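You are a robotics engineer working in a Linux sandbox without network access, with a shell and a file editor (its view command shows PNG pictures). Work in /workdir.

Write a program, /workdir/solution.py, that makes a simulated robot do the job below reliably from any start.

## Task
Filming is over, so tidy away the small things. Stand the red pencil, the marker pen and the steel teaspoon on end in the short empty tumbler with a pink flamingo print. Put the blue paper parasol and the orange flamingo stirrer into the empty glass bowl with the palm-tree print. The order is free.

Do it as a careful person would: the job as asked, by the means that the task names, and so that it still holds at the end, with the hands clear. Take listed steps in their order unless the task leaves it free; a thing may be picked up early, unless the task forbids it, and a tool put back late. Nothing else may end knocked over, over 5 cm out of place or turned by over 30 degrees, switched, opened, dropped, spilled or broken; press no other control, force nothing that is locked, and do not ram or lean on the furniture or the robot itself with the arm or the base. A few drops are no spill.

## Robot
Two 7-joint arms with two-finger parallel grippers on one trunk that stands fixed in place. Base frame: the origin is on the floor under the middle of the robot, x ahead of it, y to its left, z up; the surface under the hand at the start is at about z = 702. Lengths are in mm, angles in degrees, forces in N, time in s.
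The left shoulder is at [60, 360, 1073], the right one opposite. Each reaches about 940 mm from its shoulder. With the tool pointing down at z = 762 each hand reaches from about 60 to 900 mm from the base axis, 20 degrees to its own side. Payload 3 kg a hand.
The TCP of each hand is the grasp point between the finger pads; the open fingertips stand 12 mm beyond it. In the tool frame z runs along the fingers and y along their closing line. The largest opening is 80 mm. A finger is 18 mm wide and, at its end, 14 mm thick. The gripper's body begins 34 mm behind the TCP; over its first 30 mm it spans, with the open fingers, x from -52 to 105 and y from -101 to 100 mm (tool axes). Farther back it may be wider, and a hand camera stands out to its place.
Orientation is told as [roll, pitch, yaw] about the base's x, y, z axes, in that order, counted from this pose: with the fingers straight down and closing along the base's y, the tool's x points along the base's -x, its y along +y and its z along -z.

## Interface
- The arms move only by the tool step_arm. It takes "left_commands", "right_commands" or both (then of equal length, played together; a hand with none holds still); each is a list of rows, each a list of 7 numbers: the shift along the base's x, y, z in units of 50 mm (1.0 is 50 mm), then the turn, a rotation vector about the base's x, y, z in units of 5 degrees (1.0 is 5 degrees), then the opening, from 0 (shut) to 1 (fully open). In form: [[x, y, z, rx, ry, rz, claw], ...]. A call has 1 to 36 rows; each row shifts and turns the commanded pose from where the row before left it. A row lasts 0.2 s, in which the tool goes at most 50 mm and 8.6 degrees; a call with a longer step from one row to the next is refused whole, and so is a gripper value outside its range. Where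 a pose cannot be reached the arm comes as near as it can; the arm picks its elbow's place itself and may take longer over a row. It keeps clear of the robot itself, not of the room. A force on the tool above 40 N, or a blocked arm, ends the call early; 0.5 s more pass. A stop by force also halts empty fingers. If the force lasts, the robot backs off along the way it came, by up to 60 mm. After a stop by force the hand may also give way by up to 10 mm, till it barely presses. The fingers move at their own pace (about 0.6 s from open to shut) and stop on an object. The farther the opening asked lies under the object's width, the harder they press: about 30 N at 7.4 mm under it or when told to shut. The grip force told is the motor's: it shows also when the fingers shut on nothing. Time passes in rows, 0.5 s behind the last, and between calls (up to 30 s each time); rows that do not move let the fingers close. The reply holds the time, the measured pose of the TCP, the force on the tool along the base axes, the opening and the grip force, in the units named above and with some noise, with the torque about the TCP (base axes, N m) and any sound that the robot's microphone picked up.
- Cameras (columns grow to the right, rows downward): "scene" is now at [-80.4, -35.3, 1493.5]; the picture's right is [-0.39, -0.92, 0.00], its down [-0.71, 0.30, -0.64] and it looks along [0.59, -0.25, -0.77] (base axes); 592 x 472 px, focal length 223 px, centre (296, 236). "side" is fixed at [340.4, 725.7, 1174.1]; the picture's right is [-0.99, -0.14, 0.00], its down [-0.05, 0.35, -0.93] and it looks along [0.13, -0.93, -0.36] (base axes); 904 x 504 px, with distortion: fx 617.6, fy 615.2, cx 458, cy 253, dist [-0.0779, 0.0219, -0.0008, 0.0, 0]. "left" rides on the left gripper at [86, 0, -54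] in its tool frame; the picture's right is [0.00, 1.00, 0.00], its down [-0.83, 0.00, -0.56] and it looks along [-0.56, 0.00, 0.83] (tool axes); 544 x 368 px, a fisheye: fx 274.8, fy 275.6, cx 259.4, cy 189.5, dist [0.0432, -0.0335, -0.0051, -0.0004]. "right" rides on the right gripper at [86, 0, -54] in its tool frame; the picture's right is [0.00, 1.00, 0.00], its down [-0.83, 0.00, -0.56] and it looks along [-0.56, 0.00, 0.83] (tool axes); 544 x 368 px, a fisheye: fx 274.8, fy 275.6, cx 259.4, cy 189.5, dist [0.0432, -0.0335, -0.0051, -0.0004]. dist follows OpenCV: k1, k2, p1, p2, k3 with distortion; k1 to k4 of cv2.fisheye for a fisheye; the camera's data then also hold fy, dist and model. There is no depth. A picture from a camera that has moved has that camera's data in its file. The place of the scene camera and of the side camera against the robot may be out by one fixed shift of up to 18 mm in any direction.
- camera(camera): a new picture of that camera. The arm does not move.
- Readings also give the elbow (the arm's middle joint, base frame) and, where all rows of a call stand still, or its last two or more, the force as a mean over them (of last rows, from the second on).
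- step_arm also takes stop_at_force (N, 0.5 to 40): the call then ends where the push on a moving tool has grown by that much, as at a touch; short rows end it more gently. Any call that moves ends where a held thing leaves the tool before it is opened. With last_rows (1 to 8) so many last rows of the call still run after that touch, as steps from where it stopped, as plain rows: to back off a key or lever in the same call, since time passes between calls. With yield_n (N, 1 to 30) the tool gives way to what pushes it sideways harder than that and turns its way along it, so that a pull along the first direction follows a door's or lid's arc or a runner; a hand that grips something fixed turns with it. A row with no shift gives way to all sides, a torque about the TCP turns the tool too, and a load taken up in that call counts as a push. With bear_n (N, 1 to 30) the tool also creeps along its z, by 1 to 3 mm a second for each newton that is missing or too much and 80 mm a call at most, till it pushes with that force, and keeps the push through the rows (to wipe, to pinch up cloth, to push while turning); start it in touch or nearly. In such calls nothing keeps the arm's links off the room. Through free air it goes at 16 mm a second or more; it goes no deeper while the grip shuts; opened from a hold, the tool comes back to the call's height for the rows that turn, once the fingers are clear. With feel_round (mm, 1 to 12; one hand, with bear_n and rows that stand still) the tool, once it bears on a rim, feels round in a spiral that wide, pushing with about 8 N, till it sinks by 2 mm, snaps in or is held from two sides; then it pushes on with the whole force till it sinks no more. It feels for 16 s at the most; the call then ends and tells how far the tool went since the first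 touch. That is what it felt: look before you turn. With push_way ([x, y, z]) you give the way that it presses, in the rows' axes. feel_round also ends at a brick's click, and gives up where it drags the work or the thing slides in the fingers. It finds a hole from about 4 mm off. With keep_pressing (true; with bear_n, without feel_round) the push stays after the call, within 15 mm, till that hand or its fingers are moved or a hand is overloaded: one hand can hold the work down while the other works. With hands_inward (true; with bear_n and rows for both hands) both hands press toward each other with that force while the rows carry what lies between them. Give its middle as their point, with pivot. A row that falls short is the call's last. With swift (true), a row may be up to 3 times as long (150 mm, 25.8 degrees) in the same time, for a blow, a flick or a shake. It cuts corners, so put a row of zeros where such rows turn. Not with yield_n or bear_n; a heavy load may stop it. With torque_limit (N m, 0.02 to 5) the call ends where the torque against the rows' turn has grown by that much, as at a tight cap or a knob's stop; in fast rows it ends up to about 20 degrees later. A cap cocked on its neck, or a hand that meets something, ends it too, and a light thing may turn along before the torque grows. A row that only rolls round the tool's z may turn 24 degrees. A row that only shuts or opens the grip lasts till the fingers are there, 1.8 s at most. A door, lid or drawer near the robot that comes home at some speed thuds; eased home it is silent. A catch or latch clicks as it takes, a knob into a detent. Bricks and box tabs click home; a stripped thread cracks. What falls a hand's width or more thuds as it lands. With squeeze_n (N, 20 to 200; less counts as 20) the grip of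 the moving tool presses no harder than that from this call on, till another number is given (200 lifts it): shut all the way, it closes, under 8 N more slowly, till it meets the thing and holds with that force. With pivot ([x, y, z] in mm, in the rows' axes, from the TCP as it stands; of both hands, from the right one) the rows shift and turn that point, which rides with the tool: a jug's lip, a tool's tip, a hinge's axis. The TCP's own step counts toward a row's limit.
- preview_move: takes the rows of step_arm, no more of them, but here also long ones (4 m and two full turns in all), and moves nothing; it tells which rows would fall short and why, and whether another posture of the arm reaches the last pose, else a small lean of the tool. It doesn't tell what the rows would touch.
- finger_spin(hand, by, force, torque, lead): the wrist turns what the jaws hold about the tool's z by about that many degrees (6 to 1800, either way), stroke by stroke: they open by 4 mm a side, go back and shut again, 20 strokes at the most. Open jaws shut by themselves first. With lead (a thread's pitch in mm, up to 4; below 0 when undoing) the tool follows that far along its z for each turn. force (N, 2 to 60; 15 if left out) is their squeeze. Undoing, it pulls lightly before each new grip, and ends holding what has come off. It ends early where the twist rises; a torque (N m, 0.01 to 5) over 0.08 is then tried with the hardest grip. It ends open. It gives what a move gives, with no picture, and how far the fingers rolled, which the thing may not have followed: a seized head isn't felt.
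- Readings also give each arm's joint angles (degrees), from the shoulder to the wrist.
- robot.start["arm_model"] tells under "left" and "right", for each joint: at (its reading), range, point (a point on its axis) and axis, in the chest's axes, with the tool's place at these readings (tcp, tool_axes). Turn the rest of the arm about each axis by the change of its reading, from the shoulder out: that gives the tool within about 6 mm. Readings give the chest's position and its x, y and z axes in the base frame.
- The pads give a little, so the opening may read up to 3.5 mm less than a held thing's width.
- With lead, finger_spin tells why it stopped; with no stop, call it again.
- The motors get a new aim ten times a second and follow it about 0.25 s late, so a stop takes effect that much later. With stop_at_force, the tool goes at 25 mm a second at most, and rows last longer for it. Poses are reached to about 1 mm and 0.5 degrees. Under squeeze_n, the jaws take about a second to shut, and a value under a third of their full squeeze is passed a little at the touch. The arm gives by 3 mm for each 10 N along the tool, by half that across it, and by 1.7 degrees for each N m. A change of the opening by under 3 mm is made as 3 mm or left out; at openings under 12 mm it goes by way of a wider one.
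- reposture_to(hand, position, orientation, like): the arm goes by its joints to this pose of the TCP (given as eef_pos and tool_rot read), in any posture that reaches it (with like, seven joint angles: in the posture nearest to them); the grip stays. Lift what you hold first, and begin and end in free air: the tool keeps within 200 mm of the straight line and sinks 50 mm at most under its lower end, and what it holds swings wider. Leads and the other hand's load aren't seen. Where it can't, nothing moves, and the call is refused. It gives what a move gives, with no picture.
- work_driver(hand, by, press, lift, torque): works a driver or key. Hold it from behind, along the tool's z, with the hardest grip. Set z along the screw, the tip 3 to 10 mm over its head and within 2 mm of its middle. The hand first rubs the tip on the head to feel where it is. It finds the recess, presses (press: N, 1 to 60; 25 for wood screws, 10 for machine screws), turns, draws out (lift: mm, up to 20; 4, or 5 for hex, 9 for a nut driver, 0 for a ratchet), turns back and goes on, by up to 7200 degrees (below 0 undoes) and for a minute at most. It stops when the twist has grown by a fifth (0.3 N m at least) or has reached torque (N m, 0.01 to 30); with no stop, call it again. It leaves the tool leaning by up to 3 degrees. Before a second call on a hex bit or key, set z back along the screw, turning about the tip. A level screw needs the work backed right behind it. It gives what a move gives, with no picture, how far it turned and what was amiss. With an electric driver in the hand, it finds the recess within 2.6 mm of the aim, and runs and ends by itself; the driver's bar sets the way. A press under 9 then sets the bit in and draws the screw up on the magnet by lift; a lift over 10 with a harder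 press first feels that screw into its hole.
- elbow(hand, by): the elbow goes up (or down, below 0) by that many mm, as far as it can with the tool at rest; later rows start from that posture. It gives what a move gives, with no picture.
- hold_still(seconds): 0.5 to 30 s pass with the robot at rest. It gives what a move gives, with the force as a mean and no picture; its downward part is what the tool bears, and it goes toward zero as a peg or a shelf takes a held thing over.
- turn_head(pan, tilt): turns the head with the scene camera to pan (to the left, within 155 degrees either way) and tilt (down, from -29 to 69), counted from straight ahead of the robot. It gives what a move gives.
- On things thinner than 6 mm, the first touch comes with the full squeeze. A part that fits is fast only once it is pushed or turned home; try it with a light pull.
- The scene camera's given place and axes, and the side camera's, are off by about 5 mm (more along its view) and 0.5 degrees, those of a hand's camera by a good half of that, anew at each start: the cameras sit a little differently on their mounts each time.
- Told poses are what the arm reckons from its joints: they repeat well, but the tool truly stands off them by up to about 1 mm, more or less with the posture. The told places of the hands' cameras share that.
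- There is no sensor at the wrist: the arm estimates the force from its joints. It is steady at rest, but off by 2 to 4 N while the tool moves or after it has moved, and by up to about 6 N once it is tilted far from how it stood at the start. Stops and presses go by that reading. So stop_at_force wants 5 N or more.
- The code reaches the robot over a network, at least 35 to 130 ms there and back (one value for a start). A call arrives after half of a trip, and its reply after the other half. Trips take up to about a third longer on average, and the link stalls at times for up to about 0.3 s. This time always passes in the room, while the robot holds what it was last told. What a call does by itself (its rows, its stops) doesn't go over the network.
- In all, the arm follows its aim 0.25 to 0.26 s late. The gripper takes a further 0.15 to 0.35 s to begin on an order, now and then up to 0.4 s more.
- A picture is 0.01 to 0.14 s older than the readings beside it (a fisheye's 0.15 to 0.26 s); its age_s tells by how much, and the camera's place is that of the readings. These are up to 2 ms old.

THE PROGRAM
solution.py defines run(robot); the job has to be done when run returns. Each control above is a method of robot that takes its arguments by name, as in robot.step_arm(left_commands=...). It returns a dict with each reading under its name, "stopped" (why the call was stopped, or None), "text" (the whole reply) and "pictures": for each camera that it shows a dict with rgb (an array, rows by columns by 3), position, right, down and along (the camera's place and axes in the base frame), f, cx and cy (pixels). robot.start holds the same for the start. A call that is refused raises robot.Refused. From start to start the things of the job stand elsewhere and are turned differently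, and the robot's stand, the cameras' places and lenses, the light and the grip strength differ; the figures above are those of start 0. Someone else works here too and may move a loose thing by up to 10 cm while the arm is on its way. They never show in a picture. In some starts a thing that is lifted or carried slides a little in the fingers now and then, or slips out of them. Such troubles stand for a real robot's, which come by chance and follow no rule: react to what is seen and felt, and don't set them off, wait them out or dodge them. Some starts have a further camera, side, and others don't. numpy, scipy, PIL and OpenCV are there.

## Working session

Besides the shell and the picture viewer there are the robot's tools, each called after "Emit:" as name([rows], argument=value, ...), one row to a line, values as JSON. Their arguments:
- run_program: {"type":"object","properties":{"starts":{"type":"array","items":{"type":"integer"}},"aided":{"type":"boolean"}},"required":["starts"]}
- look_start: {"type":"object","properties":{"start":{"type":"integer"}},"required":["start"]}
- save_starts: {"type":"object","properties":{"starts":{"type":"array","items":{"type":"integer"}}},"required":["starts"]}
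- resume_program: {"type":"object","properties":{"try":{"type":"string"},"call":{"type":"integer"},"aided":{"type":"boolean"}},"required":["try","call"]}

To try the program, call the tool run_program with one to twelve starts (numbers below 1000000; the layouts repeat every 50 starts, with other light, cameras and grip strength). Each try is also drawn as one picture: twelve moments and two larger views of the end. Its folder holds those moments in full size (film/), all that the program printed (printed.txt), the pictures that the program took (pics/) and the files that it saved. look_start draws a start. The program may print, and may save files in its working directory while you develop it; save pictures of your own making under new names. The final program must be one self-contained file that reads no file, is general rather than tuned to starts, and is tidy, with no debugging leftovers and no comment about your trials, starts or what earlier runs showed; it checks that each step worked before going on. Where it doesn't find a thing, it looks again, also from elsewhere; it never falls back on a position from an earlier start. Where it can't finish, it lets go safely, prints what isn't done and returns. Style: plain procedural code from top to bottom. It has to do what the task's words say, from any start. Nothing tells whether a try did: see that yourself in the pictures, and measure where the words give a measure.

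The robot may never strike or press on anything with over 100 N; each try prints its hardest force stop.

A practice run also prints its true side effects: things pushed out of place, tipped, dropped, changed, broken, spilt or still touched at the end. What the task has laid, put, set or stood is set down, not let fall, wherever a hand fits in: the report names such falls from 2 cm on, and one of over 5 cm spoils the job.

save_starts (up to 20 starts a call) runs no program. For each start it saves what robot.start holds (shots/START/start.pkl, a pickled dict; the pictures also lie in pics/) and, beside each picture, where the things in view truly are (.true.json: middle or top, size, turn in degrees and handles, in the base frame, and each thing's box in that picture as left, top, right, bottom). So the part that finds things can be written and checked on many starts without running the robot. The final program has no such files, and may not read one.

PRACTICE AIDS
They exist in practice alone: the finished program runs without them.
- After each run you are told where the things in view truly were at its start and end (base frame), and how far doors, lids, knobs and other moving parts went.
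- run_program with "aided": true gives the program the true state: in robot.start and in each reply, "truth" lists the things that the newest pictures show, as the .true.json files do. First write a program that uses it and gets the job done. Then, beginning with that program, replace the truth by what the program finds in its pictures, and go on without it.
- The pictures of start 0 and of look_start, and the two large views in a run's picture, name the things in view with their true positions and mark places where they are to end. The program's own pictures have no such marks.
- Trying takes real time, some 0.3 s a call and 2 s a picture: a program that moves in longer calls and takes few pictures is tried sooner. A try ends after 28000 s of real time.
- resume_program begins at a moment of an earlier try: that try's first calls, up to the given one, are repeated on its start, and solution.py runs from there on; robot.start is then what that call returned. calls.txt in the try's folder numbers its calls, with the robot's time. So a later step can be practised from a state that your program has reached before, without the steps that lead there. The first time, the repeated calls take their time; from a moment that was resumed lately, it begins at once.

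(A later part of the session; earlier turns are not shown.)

```bash
cd /workdir; mkdir -p dev; cat > dev/tab.py <<'E'
import json,glob,pickle,sys
names=['pencil','marker pen','teaspoon','flamingo tumbler','medium palm-print bowl','paper cocktail parasol','flamingo stirrer','spotted paper straw']
allT={}
for s in range(30):
    T={}
    for f in glob.glob(f'shots/{s}/pics/*.true.json'):
        for t in json.load(open(f))['things']: T[t['name']]=t
    allT[s]=T
alln=sorted({n for T in allT.values() for n in T})
for n in names+[a for a in alln if a not in names]:
    print(n)
    for s,T in allT.items():
        if n in T and (n in names or s<6):
            t=T[n];print('  ',s,t['centre'],t['size'],t['yaw'],t['tilt'],t['foot_top_z'],t.get('handles',''))
for s in range(30):
    st=pickle.load(open(f'shots/{s}/start.pkl','rb'))
    print(s,st['left_eef_pos'],st['right_eef_pos'],st['chest position'],st['head pan, tilt'],[(k,p['rgb'].shape[:2],p['f']) for k,p in st['pictures'].items()])
E
python3 dev/tab.py
```

```text
pencil
   0 [304.0, 18.0, 706.0] [172.0, 8.0, 8.0] 102.0 0 [702.0, 710.0] 
   1 [579.0, 120.0, 706.0] [172.0, 8.0, 8.0] -91.0 0 [702.0, 710.0] 
   2 [464.0, 45.0, 706.0] [172.0, 8.0, 8.0] -179.0 0 [702.0, 710.0] 
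   3 [515.0, 187.0, 706.0] [172.0, 8.0, 8.0] -170.0 0 [702.0, 710.0] 
   4 [357.0, 171.0, 706.0] [172.0, 8.0, 8.0] -171.0 0 [702.0, 710.0] 
   5 [386.0, 216.0, 706.0] [172.0, 8.0, 8.0] 91.0 0 [702.0, 710.0] 
   6 [514.0, 216.0, 706.0] [172.0, 8.0, 8.0] -6.0 0 [702.0, 710.0] 
   7 [400.0, 243.0, 706.0] [172.0, 8.0, 8.0] -103.0 0 [702.0, 710.0] 
   8 [563.0, 87.0, 706.0] [172.0, 8.0, 8.0] 74.0 0 [702.0, 710.0] 
   9 [539.0, 141.0, 706.0] [172.0, 8.0, 8.0] -77.0 0 [702.0, 710.0] 
   10 [427.0, 222.0, 706.0] [172.0, 8.0, 8.0] 5.0 0 [702.0, 710.0] 
   11 [586.0, 199.0, 706.0] [172.0, 8.0, 8.0] 77.0 0 [702.0, 710.0] 
   12 [437.0, 277.0, 706.0] [172.0, 8.0, 8.0] 170.0 0 [702.0, 710.0] 
   13 [494.0, 148.0, 706.0] [172.0, 8.0, 8.0] -64.0 0 [702.0, 710.0] 
   14 [277.0, 122.0, 706.0] [172.0, 8.0, 8.0] -115.0 0 [702.0, 710.0] 
   15 [591.0, 170.0, 706.0] [172.0, 8.0, 8.0] 85.0 9 [701.0, 710.0] 
   16 [471.0, 107.0, 706.0] [172.0, 8.0, 8.0] -71.0 0 [702.0, 710.0] 
   17 [527.0, 152.0, 706.0] [172.0, 8.0, 8.0] -40.0 0 [702.0, 710.0] 
   18 [371.0, 194.0, 706.0] [172.0, 8.0, 8.0] 42.0 9 [701.0, 710.0] 
   19 [372.0, 180.0, 706.0] [172.0, 8.0, 8.0] -161.0 0 [702.0, 710.0] 
   20 [499.0, 25.0, 706.0] [172.0, 8.0, 8.0] 177.0 0 [702.0, 710.0] 
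   21 [647.0, 122.0, 706.0] [172.0, 8.0, 8.0] -24.0 0 [702.0, 710.0] 
   22 [312.0, 181.0, 706.0] [172.0, 8.0, 8.0] -59.0 0 [702.0, 710.0] 
   23 [430.0, -24.0, 706.0] [172.0, 8.0, 8.0] -88.0 0 [702.0, 710.0] 
   24 [608.0, 139.0, 706.0] [172.0, 8.0, 8.0] 79.0 0 [702.0, 710.0] 
   25 [487.0, 209.0, 706.0] [172.0, 8.0, 8.0] -60.0 0 [702.0, 710.0] 
   26 [433.0, 214.0, 706.0] [172.0, 8.0, 8.0] 64.0 0 [702.0, 710.0] 
   27 [319.0, 63.0, 706.0] [172.0, 8.0, 8.0] 143.0 0 [702.0, 710.0] 
   28 [346.0, 193.0, 706.0] [172.0, 8.0, 8.0] -55.0 0 [702.0, 710.0] 
   29 [402.0, 165.0, 706.0] [172.0, 8.0, 8.0] 160.0 0 [702.0, 710.0] 
marker pen
   0 [412.0, -21.0, 711.0] [135.0, 20.0, 18.0] 39.0 0 [702.0, 720.0] 
   1 [437.0, 36.0, 711.0] [135.0, 20.0, 18.0] -105.0 0 [702.0, 720.0] 
   2 [464.0, 142.0, 711.0] [135.0, 20.0, 18.0] 26.0 0 [702.0, 720.0] 
   3 [271.0, -17.0, 711.0] [135.0, 20.0, 18.0] -102.0 0 [702.0, 720.0] 
   4 [457.0, -12.0, 711.0] [135.0, 20.0, 18.0] 36.0 0 [702.0, 720.0] 
   5 [300.0, 14.0, 711.0] [135.0, 20.0, 18.0] 56.0 0 [702.0, 720.0] 
   6 [433.0, 84.0, 711.0] [135.0, 20.0, 18.0] -171.0 0 [702.0, 720.0] 
   7 [473.0, -76.0, 711.0] [135.0, 20.0, 18.0] 114.0 0 [702.0, 720.0] 
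   8 [428.0, -159.0, 711.0] [135.0, 20.0, 18.0] 97.0 0 [702.0, 720.0] 
   9 [555.0, -14.0, 711.0] [135.0, 20.0, 18.0] -178.0 0 [702.0, 720.0] 
   10 [488.0, 37.0, 711.0] [135.0, 20.0, 18.0] -62.0 0 [702.0, 720.0] 
   11 [533.0, -48.0, 711.0] [135.0, 20.0, 18.0] 155.0 0 [702.0, 720.0] 
   12 [392.0, 89.0, 711.0] [135.0, 20.0, 18.0] -131.0 0 [702.0, 720.0] 
   13 [319.0, 41.0, 711.0] [135.0, 20.0, 18.0] -174.0 0 [702.0, 720.0] 
   14 [262.0, -73.0, 711.0] [135.0, 20.0, 18.0] -58.0 0 [702.0, 720.0] 
   15 [381.0, 133.0, 711.0] [135.0, 20.0, 18.0] -159.0 0 [702.0, 720.0] 
   16 [294.0, 91.0, 711.0] [135.0, 20.0, 18.0] -176.0 0 [702.0, 720.0] 
   17 [383.0, 57.0, 711.0] [135.0, 20.0, 18.0] 133.0 0 [702.0, 720.0] 
   18 [479.0, 124.0, 711.0] [135.0, 20.0, 18.0] -80.0 0 [702.0, 720.0] 
   19 [495.0, 118.0, 711.0] [135.0, 20.0, 18.0] -77.0 0 [702.0, 720.0] 
   20 [391.0, 154.0, 711.0] [135.0, 20.0, 18.0] 39.0 0 [702.0, 720.0] 
   21 [270.0, -62.0, 711.0] [135.0, 20.0, 18.0] 174.0 0 [702.0, 720.0] 
   22 [675.0, -46.0, 711.0] [135.0, 20.0, 18.0] -107.0 0 [702.0, 720.0] 
   23 [367.0, 12.0, 711.0] [135.0, 20.0, 18.0] 116.0 0 [702.0, 720.0] 
   24 [528.0, -135.0, 711.0] [135.0, 20.0, 18.0] -117.0 0 [702.0, 720.0] 
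   25 [327.0, -25.0, 711.0] [135.0, 20.0, 18.0] -167.0 0 [702.0, 720.0] 
   26 [575.0, -6.0, 711.0] [135.0, 20.0, 18.0] -27.0 0 [702.0, 720.0] 
   27 [547.0, 2.0, 711.0] [135.0, 20.0, 18.0] -173.0 0 [702.0, 720.0] 
   28 [519.0, 211.0, 711.0] [135.0, 20.0, 18.0] 42.0 0 [702.0, 720.0] 
   29 [350.0, 43.0, 711.0] [135.0, 20.0, 18.0] -112.0 0 [702.0, 720.0] 
teaspoon
   0 [780.0, -6.0, 709.0] [140.0, 29.0, 14.0] 76.0 0 [702.0, 716.0] [[776.0, -25.0, 709.0]]
   1 [780.0, 99.0, 709.0] [140.0, 29.0, 14.0] -7.0 0 [702.0, 716.0] [[761.0, 101.0, 709.0]]
   2 [666.0, 243.0, 709.0] [140.0, 29.0, 14.0] -14.0 0 [702.0, 716.0] [[647.0, 247.0, 709.0]]
   3 [914.0, 151.0, 709.0] [140.0, 29.0, 14.0] 53.0 0 [702.0, 716.0] [[903.0, 135.0, 709.0]]
   4 [889.0, 168.0, 709.0] [140.0, 29.0, 14.0] 51.0 0 [702.0, 716.0] [[877.0, 153.0, 709.0]]
   5 [705.0, 174.0, 709.0] [140.0, 29.0, 14.0] -129.0 0 [702.0, 716.0] [[717.0, 189.0, 709.0]]
   6 [838.0, 194.0, 709.0] [140.0, 29.0, 14.0] -145.0 0 [702.0, 716.0] [[854.0, 205.0, 709.0]]
   7 [539.0, 260.0, 709.0] [140.0, 29.0, 14.0] -11.0 0 [702.0, 716.0] [[520.0, 264.0, 709.0]]
   8 [735.0, 187.0, 709.0] [140.0, 29.0, 14.0] 5.0 0 [702.0, 716.0] [[716.0, 185.0, 709.0]]
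   9 [905.0, 294.0, 709.0] [140.0, 29.0, 14.0] 145.0 0 [702.0, 716.0] [[921.0, 283.0, 709.0]]
   10 [692.0, 119.0, 709.0] [140.0, 29.0, 14.0] -28.0 0 [702.0, 716.0] [[675.0, 128.0, 709.0]]
   11 [691.0, -12.0, 709.0] [140.0, 29.0, 14.0] -100.0 0 [702.0, 716.0] [[694.0, 7.0, 709.0]]
   12 [686.0, 144.0, 709.0] [140.0, 29.0, 14.0] 149.0 0 [702.0, 716.0] [[703.0, 134.0, 709.0]]
   13 [683.0, 155.0, 709.0] [140.0, 29.0, 14.0] 127.0 0 [702.0, 716.0] [[695.0, 139.0, 709.0]]
   14 [820.0, 69.0, 709.0] [140.0, 29.0, 14.0] -165.0 0 [702.0, 716.0] [[839.0, 74.0, 709.0]]
   15 [573.0, -84.0, 709.0] [140.0, 29.0, 14.0] 26.0 0 [702.0, 716.0] [[556.0, -93.0, 709.0]]
   16 [684.0, 218.0, 709.0] [140.0, 29.0, 14.0] -43.0 0 [702.0, 716.0] [[670.0, 231.0, 709.0]]
   17 [824.0, 85.0, 709.0] [140.0, 29.0, 14.0] -41.0 0 [702.0, 716.0] [[809.0, 97.0, 709.0]]
   18 [766.0, 146.0, 709.0] [140.0, 29.0, 14.0] 115.0 0 [702.0, 716.0] [[774.0, 128.0, 709.0]]
   19 [840.0, 249.0, 709.0] [140.0, 29.0, 14.0] -11.0 0 [702.0, 716.0] [[821.0, 252.0, 709.0]]
   20 [757.0, 39.0, 709.0] [140.0, 29.0, 14.0] 87.0 0 [702.0, 716.0] [[756.0, 20.0, 709.0]]
   21 [677.0, 242.0, 709.0] [140.0, 29.0, 14.0] 30.0 0 [702.0, 716.0] [[660.0, 232.0, 709.0]]
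   22 [809.0, 228.0, 709.0] [140.0, 29.0, 14.0] -85.0 0 [702.0, 716.0] [[807.0, 247.0, 709.0]]
   23 [736.0, 70.0, 709.0] [140.0, 29.0, 14.0] -29.0 0 [702.0, 716.0] [[719.0, 79.0, 709.0]]
   24 [790.0, 176.0, 709.0] [140.0, 29.0, 14.0] 139.0 0 [702.0, 716.0] [[805.0, 163.0, 709.0]]
   25 [839.0, 256.0, 709.0] [140.0, 29.0, 14.0] 24.0 0 [702.0, 716.0] [[821.0, 248.0, 709.0]]
   26 [511.0, 285.0, 709.0] [140.0, 29.0, 14.0] 94.0 0 [702.0, 716.0] [[513.0, 266.0, 709.0]]
   27 [794.0, 202.0, 709.0] [140.0, 29.0, 14.0] -159.0 0 [702.0, 716.0] [[812.0, 209.0, 709.0]]
   28 [757.0, 24.0, 709.0] [140.0, 29.0, 14.0] 129.0 0 [702.0, 716.0] [[769.0, 9.0, 709.0]]
   29 [877.0, 259.0, 709.0] [140.0, 29.0, 14.0] 95.0 0 [702.0, 716.0] [[879.0, 240.0, 709.0]]
flamingo tumbler
   0 [654.0, -164.0, 745.0] [73.0, 71.0, 85.0] -151.0 0 [702.0, 787.0] 
   1 [929.0, -360.0, 745.0] [73.0, 71.0, 85.0] -90.0 0 [702.0, 787.0] 
   2 [701.0, 13.0, 745.0] [73.0, 71.0, 85.0] -108.0 0 [702.0, 787.0] 
   3 [698.0, 145.0, 745.0] [73.0, 71.0, 85.0] 3.0 0 [702.0, 787.0] 
   4 [606.0, -111.0, 745.0] [73.0, 71.0, 85.0] 13.0 0 [702.0, 787.0] 
   5 [526.0, 148.0, 745.0] [73.0, 71.0, 85.0] -138.0 0 [702.0, 787.0] 
   6 [617.0, 105.0, 745.0] [73.0, 71.0, 85.0] 110.0 0 [702.0, 787.0] 
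   7 [929.0, -260.0, 745.0] [73.0, 71.0, 85.0] -90.0 0 [702.0, 787.0] 
   8 [744.0, -13.0, 745.0] [73.0, 71.0, 85.0] 87.0 0 [702.0, 787.0] 
   9 [752.0, 247.0, 745.0] [73.0, 71.0, 85.0] -173.0 0 [702.0, 787.0] 
   10 [625.0, -10.0, 745.0] [73.0, 71.0, 85.0] 141.0 0 [702.0, 787.0] 
   11 [775.0, 217.0, 745.0] [73.0, 71.0, 85.0] -86.0 0 [702.0, 787.0] 
   12 [518.0, 130.0, 745.0] [73.0, 71.0, 85.0] -55.0 0 [702.0, 787.0] 
   13 [535.0, -18.0, 745.0] [73.0, 71.0, 85.0] -121.0 0 [702.0, 787.0] 
   14 [551.0, 167.0, 745.0] [73.0, 71.0, 85.0] 65.0 0 [702.0, 787.0] 
   15 [786.0, 110.0, 745.0] [73.0, 71.0, 85.0] -8.0 0 [702.0, 787.0] 
   16 [624.0, 35.0, 745.0] [73.0, 71.0, 85.0] -36.0 0 [702.0, 787.0] 
   17 [612.0, -36.0, 745.0] [73.0, 71.0, 85.0] -79.0 0 [702.0, 787.0] 
   18 [728.0, -68.0, 745.0] [73.0, 71.0, 85.0] 79.0 0 [702.0, 787.0] 
   19 [621.0, 135.0, 745.0] [73.0, 71.0, 85.0] 123.0 0 [702.0, 787.0] 
   20 [663.0, 183.0, 745.0] [73.0, 71.0, 85.0] -67.0 0 [702.0, 787.0] 
   21 [929.0, -360.0, 745.0] [73.0, 71.0, 85.0] -90.0 0 [702.0, 787.0] 
   22 [550.0, 224.0, 745.0] [73.0, 71.0, 85.0] 27.0 0 [702.0, 787.0] 
   23 [653.0, -41.0, 745.0] [73.0, 71.0, 85.0] -124.0 0 [702.0, 787.0] 
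   24 [738.0, 36.0, 745.0] [73.0, 71.0, 85.0] 54.0 0 [702.0, 787.0] 
   25 [802.0, 120.0, 745.0] [73.0, 71.0, 85.0] 177.0 0 [702.0, 787.0] 
   26 [754.0, 239.0, 745.0] [73.0, 71.0, 85.0] 111.0 0 [702.0, 787.0] 
   27 [630.0, 82.0, 745.0] [73.0, 71.0, 85.0] -70.0 0 [702.0, 787.0] 
   28 [929.0, -360.0, 745.0] [73.0, 71.0, 85.0] -90.0 0 [702.0, 787.0] 
   29 [747.0, 187.0, 745.0] [73.0, 71.0, 85.0] -166.0 0 [702.0, 787.0] 
medium palm-print bowl
   0 [625.0, -325.0, 742.0] [170.0, 170.0, 81.0] -85.0 0 [702.0, 783.0] 
   1 [625.0, -275.0, 742.0] [170.0, 170.0, 81.0] -85.0 0 [702.0, 783.0] 
   2 [609.0, -184.0, 742.0] [170.0, 170.0, 81.0] -6.0 0 [702.0, 783.0] 
   3 [525.0, -174.0, 742.0] [170.0, 170.0, 81.0] -166.0 0 [702.0, 783.0] 
   4 [625.0, -275.0, 742.0] [170.0, 170.0, 81.0] -85.0 0 [702.0, 783.0] 
   5 [534.0, -187.0, 742.0] [170.0, 170.0, 81.0] -10.0 0 [702.0, 783.0] 
   6 [559.0, -184.0, 742.0] [170.0, 170.0, 81.0] 163.0 0 [702.0, 783.0] 
   7 [625.0, -175.0, 742.0] [170.0, 170.0, 81.0] -85.0 0 [702.0, 783.0] 
   8 [611.0, -256.0, 742.0] [170.0, 170.0, 81.0] 83.0 0 [702.0, 783.0] 
   9 [625.0, -225.0, 742.0] [170.0, 170.0, 81.0] -85.0 0 [702.0, 783.0] 
   10 [535.0, -183.0, 742.0] [170.0, 170.0, 81.0] -97.0 0 [702.0, 783.0] 
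   11 [625.0, -275.0, 742.0] [170.0, 170.0, 81.0] -85.0 0 [702.0, 783.0] 
   12 [554.0, -111.0, 742.0] [170.0, 170.0, 81.0] 9.0 0 [702.0, 783.0] 
   13 [548.0, -206.0, 742.0] [170.0, 170.0, 81.0] -99.0 0 [702.0, 783.0] 
   14 [591.0, -132.0, 742.0] [170.0, 170.0, 81.0] -136.0 0 [702.0, 783.0] 
   15 [626.0, -241.0, 742.0] [170.0, 170.0, 81.0] -83.0 0 [702.0, 783.0] 
   16 [498.0, -128.0, 742.0] [170.0, 170.0, 81.0] 178.0 0 [702.0, 783.0] 
   17 [604.0, -226.0, 742.0] [170.0, 170.0, 81.0] 159.0 0 [702.0, 783.0] 
   18 [518.0, -231.0, 742.0] [170.0, 170.0, 81.0] -170.0 0 [702.0, 783.0] 
   19 [625.0, -175.0, 742.0] [170.0, 170.0, 81.0] -85.0 0 [702.0, 783.0] 
   20 [503.0, -161.0, 742.0] [170.0, 170.0, 81.0] 176.0 0 [702.0, 783.0] 
   21 [625.0, -275.0, 742.0] [170.0, 170.0, 81.0] -85.0 0 [702.0, 783.0] 
   22 [625.0, -275.0, 742.0] [170.0, 170.0, 81.0] -85.0 0 [702.0, 783.0] 
   23 [625.0, -275.0, 742.0] [170.0, 170.0, 81.0] -85.0 0 [702.0, 783.0] 
   24 [625.0, -325.0, 742.0] [170.0, 170.0, 81.0] -85.0 0 [702.0, 783.0] 
   25 [536.0, -204.0, 742.0] [170.0, 170.0, 81.0] -5.0 0 [702.0, 783.0] 
   26 [625.0, -225.0, 742.0] [170.0, 170.0, 81.0] -85.0 0 [702.0, 783.0] 
   27 [595.0, -166.0, 742.0] [170.0, 170.0, 81.0] -47.0 0 [702.0, 783.0] 
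   28 [625.0, -275.0, 742.0] [170.0, 170.0, 81.0] -85.0 0 [702.0, 783.0] 
   29 [521.0, -146.0, 742.0] [170.0, 170.0, 81.0] 101.0 0 [702.0, 783.0] 
paper cocktail parasol
   0 [871.0, -31.0, 830.0] [67.0, 67.0, 100.0] -85.0 28 [770.0, 891.0] 
   1 [871.0, 19.0, 830.0] [67.0, 67.0, 100.0] -85.0 28 [770.0, 891.0] 
   2 [871.0, 19.0, 830.0] [67.0, 67.0, 100.0] -85.0 28 [770.0, 891.0] 
   3 [871.0, 19.0, 830.0] [67.0, 67.0, 100.0] -85.0 28 [770.0, 891.0] 
   4 [871.0, 19.0, 830.0] [67.0, 67.0, 100.0] -85.0 28 [770.0, 891.0] 
   5 [871.0, 19.0, 830.0] [67.0, 67.0, 100.0] -85.0 28 [770.0, 891.0] 
   6 [871.0, 19.0, 830.0] [67.0, 67.0, 100.0] -85.0 28 [770.0, 891.0] 
   7 [871.0, 120.0, 830.0] [67.0, 67.0, 100.0] -85.0 28 [770.0, 891.0] 
   8 [871.0, -30.0, 830.0] [67.0, 67.0, 100.0] -85.0 28 [770.0, 891.0] 
   9 [871.0, 69.0, 830.0] [67.0, 67.0, 100.0] -85.0 28 [770.0, 891.0] 
   10 [871.0, 19.0, 830.0] [67.0, 67.0, 100.0] -85.0 28 [770.0, 891.0] 
   11 [871.0, 20.0, 830.0] [67.0, 67.0, 100.0] -85.0 28 [770.0, 891.0] 
   12 [871.0, 69.0, 830.0] [67.0, 67.0, 100.0] -85.0 28 [770.0, 891.0] 
   13 [871.0, -31.0, 830.0] [67.0, 67.0, 100.0] -85.0 28 [770.0, 891.0] 
   14 [871.0, -31.0, 830.0] [67.0, 67.0, 100.0] -85.0 28 [770.0, 891.0] 
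   15 [871.0, -31.0, 830.0] [67.0, 67.0, 100.0] -85.0 28 [770.0, 891.0] 
   16 [871.0, 19.0, 830.0] [67.0, 67.0, 100.0] -85.0 28 [770.0, 891.0] 
   17 [871.0, -31.0, 830.0] [67.0, 67.0, 100.0] -85.0 28 [770.0, 891.0] 
   18 [871.0, -31.0, 830.0] [67.0, 67.0, 100.0] -85.0 28 [770.0, 891.0] 
   19 [871.0, 119.0, 830.0] [67.0, 67.0, 100.0] -85.0 28 [770.0, 891.0] 
   20 [871.0, 20.0, 830.0] [67.0, 67.0, 100.0] -85.0 28 [770.0, 891.0] 
   21 [871.0, 19.0, 830.0] [67.0, 67.0, 100.0] -85.0 28 [770.0, 891.0] 
   22 [871.0, 20.0, 830.0] [67.0, 67.0, 100.0] -85.0 28 [770.0, 891.0] 
   23 [871.0, 19.0, 830.0] [67.0, 67.0, 100.0] -85.0 28 [770.0, 891.0] 
   24 [871.0, -31.0, 830.0] [67.0, 67.0, 100.0] -85.0 28 [770.0, 891.0] 
   25 [871.0, 20.0, 830.0] [67.0, 67.0, 100.0] -85.0 28 [770.0, 891.0] 
   26 [871.0, 69.0, 830.0] [67.0, 67.0, 100.0] -85.0 28 [770.0, 891.0] 
   27 [871.0, 19.0, 830.0] [67.0, 67.0, 100.0] -85.0 28 [770.0, 891.0] 
   28 [871.0, 19.0, 830.0] [67.0, 67.0, 100.0] -85.0 28 [770.0, 891.0] 
   29 [871.0, 69.0, 830.0] [67.0, 67.0, 100.0] -85.0 28 [770.0, 891.0] 
flamingo stirrer
   0 [888.0, -21.0, 808.0] [21.0, 6.0, 196.0] -89.0 16 [711.0, 905.0] 
   1 [888.0, 29.0, 808.0] [21.0, 6.0, 196.0] -89.0 16 [711.0, 905.0] 
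   2 [888.0, 29.0, 808.0] [21.0, 6.0, 196.0] -89.0 16 [711.0, 905.0] 
   3 [888.0, 29.0, 808.0] [21.0, 6.0, 196.0] -89.0 16 [711.0, 905.0] 
   4 [888.0, 29.0, 808.0] [21.0, 6.0, 196.0] -89.0 16 [711.0, 905.0] 
   5 [888.0, 29.0, 808.0] [21.0, 6.0, 196.0] -89.0 16 [711.0, 905.0] 
   6 [888.0, 29.0, 808.0] [21.0, 6.0, 196.0] -89.0 16 [711.0, 905.0] 
   7 [888.0, 129.0, 808.0] [21.0, 6.0, 196.0] -89.0 16 [711.0, 905.0] 
   8 [888.0, -21.0, 808.0] [21.0, 6.0, 196.0] -89.0 16 [711.0, 905.0] 
   9 [888.0, 79.0, 808.0] [21.0, 6.0, 196.0] -89.0 16 [711.0, 905.0] 
   10 [888.0, 29.0, 808.0] [21.0, 6.0, 196.0] -89.0 16 [711.0, 905.0] 
   11 [888.0, 29.0, 808.0] [21.0, 6.0, 196.0] -89.0 16 [711.0, 905.0] 
   12 [888.0, 79.0, 808.0] [21.0, 6.0, 196.0] -89.0 16 [711.0, 905.0] 
   13 [888.0, -21.0, 808.0] [21.0, 6.0, 196.0] -89.0 16 [711.0, 905.0] 
   14 [888.0, -21.0, 808.0] [21.0, 6.0, 196.0] -89.0 16 [711.0, 905.0] 
   15 [888.0, -21.0, 808.0] [21.0, 6.0, 196.0] -89.0 16 [711.0, 905.0] 
   16 [888.0, 29.0, 808.0] [21.0, 6.0, 196.0] -89.0 16 [711.0, 905.0] 
   17 [888.0, -21.0, 808.0] [21.0, 6.0, 196.0] -89.0 16 [711.0, 905.0] 
   18 [888.0, -21.0, 808.0] [21.0, 6.0, 196.0] -89.0 16 [711.0, 905.0] 
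   19 [888.0, 129.0, 808.0] [21.0, 6.0, 196.0] -89.0 16 [711.0, 905.0] 
   20 [888.0, 29.0, 808.0] [21.0, 6.0, 196.0] -89.0 16 [711.0, 905.0] 
   21 [888.0, 29.0, 808.0] [21.0, 6.0, 196.0] -89.0 16 [711.0, 905.0] 
   22 [888.0, 29.0, 808.0] [21.0, 6.0, 196.0] -89.0 16 [711.0, 905.0] 
   23 [888.0, 29.0, 808.0] [21.0, 6.0, 196.0] -89.0 16 [711.0, 905.0] 
   24 [888.0, -21.0, 808.0] [21.0, 6.0, 196.0] -89.0 16 [711.0, 905.0] 
   25 [888.0, 29.0, 808.0] [21.0, 6.0, 196.0] -89.0 16 [711.0, 905.0] 
   26 [888.0, 79.0, 808.0] [21.0, 6.0, 196.0] -89.0 16 [711.0, 905.0] 
   27 [888.0, 29.0, 808.0] [21.0, 6.0, 196.0] -89.0 16 [711.0, 905.0] 
   28 [888.0, 29.0, 808.0] [21.0, 6.0, 196.0] -89.0 16 [711.0, 905.0] 
   29 [888.0, 79.0, 808.0] [21.0, 6.0, 196.0] -89.0 16 [711.0, 905.0] 
spotted paper straw
   0 [892.0, -35.0, 825.0] [7.0, 6.0, 230.0] -88.0 17 [714.0, 936.0] 
   1 [892.0, 15.0, 825.0] [7.0, 6.0, 230.0] -88.0 17 [714.0, 936.0] 
   2 [892.0, 15.0, 825.0] [7.0, 6.0, 230.0] -88.0 17 [714.0, 936.0] 
   3 [892.0, 15.0, 825.0] [7.0, 6.0, 230.0] -88.0 17 [714.0, 936.0] 
   4 [892.0, 15.0, 825.0] [7.0, 6.0, 230.0] -88.0 17 [714.0, 936.0] 
   6 [892.0, 15.0, 825.0] [7.0, 6.0, 230.0] -88.0 17 [714.0, 936.0] 
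   7 [892.0, 115.0, 825.0] [7.0, 6.0, 230.0] -88.0 17 [714.0, 936.0] 
   10 [892.0, 15.0, 825.0] [7.0, 6.0, 230.0] -88.0 17 [714.0, 936.0] 
   11 [892.0, 15.0, 825.0] [7.0, 6.0, 230.0] -88.0 17 [714.0, 936.0] 
   12 [892.0, 65.0, 825.0] [7.0, 6.0, 230.0] -88.0 17 [714.0, 936.0] 
   16 [892.0, 15.0, 825.0] [7.0, 6.0, 230.0] -88.0 17 [714.0, 936.0] 
   20 [892.0, 15.0, 825.0] [7.0, 6.0, 230.0] -88.0 17 [714.0, 936.0] 
   22 [892.0, 15.0, 825.0] [7.0, 6.0, 230.0] -88.0 17 [714.0, 936.0] 
   23 [892.0, 15.0, 825.0] [7.0, 6.0, 230.0] -88.0 17 [714.0, 936.0] 
   24 [892.0, -35.0, 825.0] [7.0, 6.0, 230.0] -88.0 17 [714.0, 936.0] 
   25 [892.0, 15.0, 825.0] [7.0, 6.0, 230.0] -88.0 17 [714.0, 936.0] 
   26 [892.0, 65.0, 825.0] [7.0, 6.0, 230.0] -88.0 17 [714.0, 936.0] 
   27 [892.0, 15.0, 825.0] [7.0, 6.0, 230.0] -88.0 17 [714.0, 936.0] 
   28 [892.0, 15.0, 825.0] [7.0, 6.0, 230.0] -88.0 17 [714.0, 936.0] 
   29 [892.0, 65.0, 825.0] [7.0, 6.0, 230.0] -88.0 17 [714.0, 936.0] 
big palm-print bowl
   0 [850.0, -256.0, 758.0] [227.0, 227.0, 113.0] -90.0 0 [702.0, 815.0] 
   1 [850.0, -206.0, 758.0] [227.0, 227.0, 113.0] -90.0 0 [702.0, 815.0] 
   2 [850.0, -206.0, 758.0] [227.0, 227.0, 113.0] -90.0 0 [702.0, 815.0] 
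   3 [850.0, -206.0, 758.0] [227.0, 227.0, 113.0] -90.0 0 [702.0, 815.0] 
   4 [850.0, -206.0, 758.0] [227.0, 227.0, 113.0] -90.0 0 [702.0, 815.0] 
flour scoop
left table drawer
palm-print tumbler
   0 [470.0, -400.0, 745.0] [73.0, 71.0, 85.0] -90.0 0 [702.0, 787.0] 
   1 [470.0, -350.0, 745.0] [73.0, 71.0, 85.0] -90.0 0 [702.0, 787.0] 
   2 [470.0, -350.0, 745.0] [73.0, 71.0, 85.0] -90.0 0 [702.0, 787.0] 
   3 [470.0, -350.0, 745.0] [73.0, 71.0, 85.0] -90.0 0 [702.0, 787.0] 
   4 [470.0, -350.0, 745.0] [73.0, 71.0, 85.0] -90.0 0 [702.0, 787.0] 
   5 [470.0, -350.0, 745.0] [73.0, 71.0, 85.0] -90.0 0 [702.0, 787.0] 
potted climbing plant
   0 [740.0, -520.0, 815.0] [302.0, 312.0, 226.0] -90.0 0 [702.0, 928.0] 
   1 [740.0, -470.0, 815.0] [302.0, 312.0, 226.0] -90.0 0 [702.0, 928.0] 
   2 [740.0, -470.0, 815.0] [302.0, 312.0, 226.0] -90.0 0 [702.0, 928.0] 
   3 [740.0, -470.0, 815.0] [302.0, 312.0, 226.0] -90.0 0 [702.0, 928.0] 
   4 [740.0, -470.0, 815.0] [302.0, 312.0, 226.0] -90.0 0 [702.0, 928.0] 
small flamingo bowl
   0 [330.0, -390.0, 738.0] [144.0, 144.0, 73.0] -90.0 0 [702.0, 775.0] 
   1 [330.0, -340.0, 738.0] [144.0, 144.0, 73.0] -90.0 0 [702.0, 775.0] 
   3 [330.0, -340.0, 738.0] [144.0, 144.0, 73.0] -90.0 0 [702.0, 775.0] 
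   4 [330.0, -340.0, 738.0] [144.0, 144.0, 73.0] -90.0 0 [702.0, 775.0] 
   5 [330.0, -340.0, 738.0] [144.0, 144.0, 73.0] -90.0 0 [702.0, 775.0] 
small nursery pot
   0 [545.0, -570.0, 744.0] [95.0, 95.0, 85.0] -90.0 0 [702.0, 787.0] 
   1 [545.0, -520.0, 744.0] [95.0, 95.0, 85.0] -90.0 0 [702.0, 787.0] 
   3 [545.0, -520.0, 744.0] [95.0, 95.0, 85.0] -90.0 0 [702.0, 787.0] 
   4 [545.0, -520.0, 744.0] [95.0, 95.0, 85.0] -90.0 0 [702.0, 787.0] 
small palm-print bowl
   1 [310.0, -180.0, 738.0] [144.0, 144.0, 73.0] -90.0 0 [702.0, 775.0] 
   2 [310.0, -180.0, 738.0] [144.0, 144.0, 73.0] -90.0 0 [702.0, 775.0] 
   3 [310.0, -180.0, 738.0] [144.0, 144.0, 73.0] -90.0 0 [702.0, 775.0] 
   4 [310.0, -180.0, 738.0] [144.0, 144.0, 73.0] -90.0 0 [702.0, 775.0] 
   5 [310.0, -180.0, 738.0] [144.0, 144.0, 73.0] -90.0 0 [702.0, 775.0] 
tall flamingo glass
   1 [879.0, 20.0, 782.0] [62.0, 60.0, 160.0] -90.0 0 [702.0, 862.0] 
   4 [879.0, 20.0, 782.0] [62.0, 60.0, 160.0] -90.0 0 [702.0, 862.0] 
0 [569.7, 187.9, 1082.4] [614.7, -291.6, 1065.6] [-0.0, 0.1, 1072.8] [-22.9, 50.1] [('scene', (472, 592), 222.8), ('right', (368, 544), 274.8), ('left', (368, 544), 274.8), ('side', (504, 904), 617.6)]
1 [614.8, 286.9, 1020.4] [632.3, -231.1, 1024.0] [0.1, -0.0, 1072.9] [-8.8, 51.2] [('scene', (472, 592), 281.2), ('right', (368, 544), 274.8), ('left', (368, 544), 274.8), ('side', (504, 904), 566.8)]
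2 [615.2, 260.7, 1044.5] [592.5, -176.2, 1068.6] [-0.1, 0.0, 1073.0] [-1.1, 53.3] [('scene', (472, 592), 237.1), ('right', (368, 544), 274.8), ('left', (368, 544), 274.8), ('side', (504, 904), 548.2)]
3 [621.5, 313.3, 1010.7] [527.6, -213.7, 1057.4] [-0.1, 0.0, 1072.8] [-15.6, 54.2] [('scene', (472, 592), 227.8), ('right', (368, 544), 274.8), ('left', (368, 544), 274.8), ('side', (504, 904), 517.9)]
4 [584.2, 188.9, 1022.6] [602.1, -246.8, 1041.5] [-0.1, 0.1, 1072.8] [-6.9, 50.3] [('scene', (472, 592), 279.7), ('right', (368, 544), 274.8), ('left', (368, 544), 274.8), ('side', (504, 904), 602.7)]
5 [502.6, 333.3, 1095.6] [525.0, -155.3, 1071.7] [-0.1, -0.1, 1073.0] [-6.8, 59.1] [('scene', (472, 592), 231.2), ('right', (368, 544), 274.8), ('left', (368, 544), 274.8), ('side', (504, 904), 563.7)]
6 [549.1, 369.1, 1061.8] [636.8, -140.4, 1078.6] [-0.2, -0.0, 1073.1] [6.7, 54.6] [('scene', (472, 592), 260.7), ('right', (368, 544), 274.8), ('left', (368, 544), 274.8), ('side', (504, 904), 614.9)]
7 [493.5, 334.2, 1056.5] [596.8, -165.1, 1001.5] [-0.2, -0.0, 1072.9] [-4.5, 42.7] [('scene', (472, 592), 231.5), ('right', (368, 544), 274.8), ('left', (368, 544), 274.8), ('side', (504, 904), 603.2)]
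8 [533.0, 241.0, 1103.0] [568.0, -292.4, 1103.4] [-0.1, 0.1, 1073.1] [4.0, 36.8] [('scene', (472, 592), 231.6), ('right', (368, 544), 274.8), ('left', (368, 544), 274.8), ('side', (504, 904), 637.7)]
9 [447.4, 260.6, 1010.4] [498.2, -136.8, 1023.6] [0.0, 0.0, 1073.0] [-9.1, 37.2] [('scene', (472, 592), 229.3), ('right', (368, 544), 274.8), ('left', (368, 544), 274.8), ('side', (504, 904), 571.7)]
10 [633.9, 237.1, 1073.5] [517.7, -157.7, 1093.9] [0.2, -0.1, 1073.0] [11.6, 41.2] [('scene', (472, 592), 264.9), ('right', (368, 544), 274.8), ('left', (368, 544), 274.8), ('side', (504, 904), 637.7)]
11 [556.9, 262.9, 1032.3] [605.6, -204.8, 1034.3] [0.1, -0.1, 1072.9] [7.9, 38.6] [('scene', (472, 592), 258.1), ('right', (368, 544), 274.8), ('left', (368, 544), 274.8), ('side', (504, 904), 518.8)]
12 [571.5, 360.4, 1103.0] [552.9, -174.2, 998.3] [-0.1, -0.1, 1073.1] [1.3, 43.9] [('scene', (472, 592), 302.9), ('right', (368, 544), 274.8), ('left', (368, 544), 274.8), ('side', (504, 904), 637.7)]
13 [584.1, 298.3, 1068.4] [567.2, -241.0, 1102.2] [-0.1, -0.0, 1073.0] [-1.5, 53.7] [('scene', (472, 592), 306.0), ('right', (368, 544), 274.8), ('left', (368, 544), 274.8), ('side', (504, 904), 599.2)]
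14 [464.6, 229.1, 1082.2] [520.1, -198.6, 1048.9] [-0.0, -0.0, 1073.2] [11.9, 49.6] [('scene', (472, 592), 287.5), ('right', (368, 544), 274.8), ('left', (368, 544), 274.8), ('side', (504, 904), 637.7)]
15 [556.3, 278.9, 1097.4] [620.6, -309.2, 1087.9] [0.1, 0.1, 1072.8] [-14.9, 47.9] [('scene', (472, 592), 279.1), ('right', (368, 544), 274.8), ('left', (368, 544), 274.8), ('side', (504, 904), 606.1)]
16 [574.0, 327.0, 1047.9] [513.6, -149.7, 1001.8] [-0.1, -0.0, 1073.0] [8.2, 49.2] [('scene', (472, 592), 223.8), ('right', (368, 544), 274.8), ('left', (368, 544), 274.8), ('side', (504, 904), 632.7)]
17 [614.7, 320.4, 1046.8] [513.8, -264.6, 1084.0] [-0.1, 0.0, 1072.9] [0.1, 51.0] [('scene', (472, 592), 235.9), ('right', (368, 544), 274.8), ('left', (368, 544), 274.8), ('side', (504, 904), 566.4)]
18 [557.2, 283.3, 1054.3] [599.7, -277.7, 1100.1] [-0.0, 0.1, 1072.9] [10.0, 54.8] [('scene', (472, 592), 247.0), ('right', (368, 544), 274.8), ('left', (368, 544), 274.8), ('side', (504, 904), 606.7)]
19 [449.2, 280.3, 1027.1] [566.3, -181.4, 1051.1] [0.0, -0.1, 1072.9] [13.1, 43.0] [('scene', (472, 592), 278.4), ('right', (368, 544), 274.8), ('left', (368, 544), 274.8), ('side', (504, 904), 609.7)]
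20 [633.4, 259.4, 1068.3] [637.4, -171.8, 1040.2] [-0.1, 0.0, 1073.2] [10.5, 42.7] [('scene', (472, 592), 255.0), ('right', (368, 544), 274.8), ('left', (368, 544), 274.8), ('side', (504, 904), 580.9)]
21 [563.3, 303.0, 1097.0] [589.4, -313.0, 1018.9] [0.1, 0.0, 1073.0] [0.4, 52.5] [('scene', (472, 592), 266.7), ('right', (368, 544), 274.8), ('left', (368, 544), 274.8), ('side', (504, 904), 566.1)]
22 [481.1, 280.5, 1082.7] [612.9, -160.2, 1010.9] [0.1, -0.0, 1073.1] [6.7, 51.3] [('scene', (472, 592), 226.1), ('right', (368, 544), 274.8), ('left', (368, 544), 274.8), ('side', (504, 904), 637.7)]
23 [532.7, 187.2, 1013.8] [488.3, -217.4, 1038.6] [0.0, 0.1, 1072.9] [-14.2, 46.1] [('scene', (472, 592), 262.0), ('right', (368, 544), 274.8), ('left', (368, 544), 274.8), ('side', (504, 904), 637.7)]
24 [601.1, 239.9, 1018.4] [483.4, -214.5, 1103.1] [0.1, -0.1, 1073.2] [-18.1, 39.6] [('scene', (472, 592), 285.3), ('right', (368, 544), 274.8), ('left', (368, 544), 274.8), ('side', (504, 904), 533.9)]
25 [504.5, 317.8, 1105.5] [617.7, -205.6, 1053.5] [0.0, 0.1, 1072.8] [8.9, 57.5] [('scene', (472, 592), 264.5), ('right', (368, 544), 274.8), ('left', (368, 544), 274.8), ('side', (504, 904), 560.7)]
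26 [490.9, 241.9, 1007.9] [577.5, -160.5, 1048.1] [-0.0, -0.2, 1073.0] [-0.6, 39.4] [('scene', (472, 592), 228.7), ('right', (368, 544), 274.8), ('left', (368, 544), 274.8), ('side', (504, 904), 637.7)]
27 [635.2, 265.5, 1041.7] [593.5, -238.0, 1063.9] [-0.1, -0.2, 1072.8] [4.7, 57.1] [('scene', (472, 592), 241.0), ('right', (368, 544), 274.8), ('left', (368, 544), 274.8), ('side', (504, 904), 553.1)]
28 [566.4, 242.6, 1031.7] [616.8, -208.8, 999.0] [0.1, 0.1, 1073.0] [-13.0, 55.0] [('scene', (472, 592), 268.7), ('right', (368, 544), 274.8), ('left', (368, 544), 274.8), ('side', (504, 904), 637.7)]
29 [588.8, 374.4, 1051.5] [678.8, -155.0, 1104.4] [-0.0, -0.1, 1073.1] [-15.9, 43.7] [('scene', (472, 592), 242.5), ('right', (368, 544), 274.8), ('left', (368, 544), 274.8), ('side', (504, 904), 637.7)]
```

```bash
cd /workdir; cat > dev/mont.py <<'E'
import sys,cv2,numpy as np
def mont(files,out,cols,scale=1.0,labels=None):
    ims=[cv2.imread(f) if isinstance(f,str) else f for f in files]
    ims=[cv2.resize(i,None,fx=scale,fy=scale,interpolation=cv2.INTER_CUBIC if scale>1 else cv2.INTER_AREA) for i in ims]
    h=max(i.shape[0] for i in ims);w=max(i.shape[1] for i in ims)
    rows=(len(ims)+cols-1)//cols
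    M=np.zeros((rows*h,cols*w,3),np.uint8)
    for k,i in enumerate(ims):
        r,c=divmod(k,cols);M[r*h:r*h+i.shape[0],c*w:c*w+i.shape[1]]=i
        lab=labels[k] if labels else (files[k][-32:] if isinstance(files[k],str) else str(k))
        cv2.putText(M,str(lab),(c*w+4,r*h+14),0,0.45,(0,255,255),1)
    cv2.imwrite(out,M)
if __name__=='__main__':
    mont(sys.argv[4:],sys.argv[1],int(sys.argv[2]),float(sys.argv[3]))
E
mkdir -p view; python3 dev/mont.py view/a.png 2 1 shots/{1,2,7,21}/pics/000_side.png; python3 dev/mont.py view/b.png 3 1 shots/{1,2,7}/pics/000_right.png shots/{1,2,7}/pics/000_left.png shots/{1,2,7}/pics/000_scene.png
```

```text
(no output)
```

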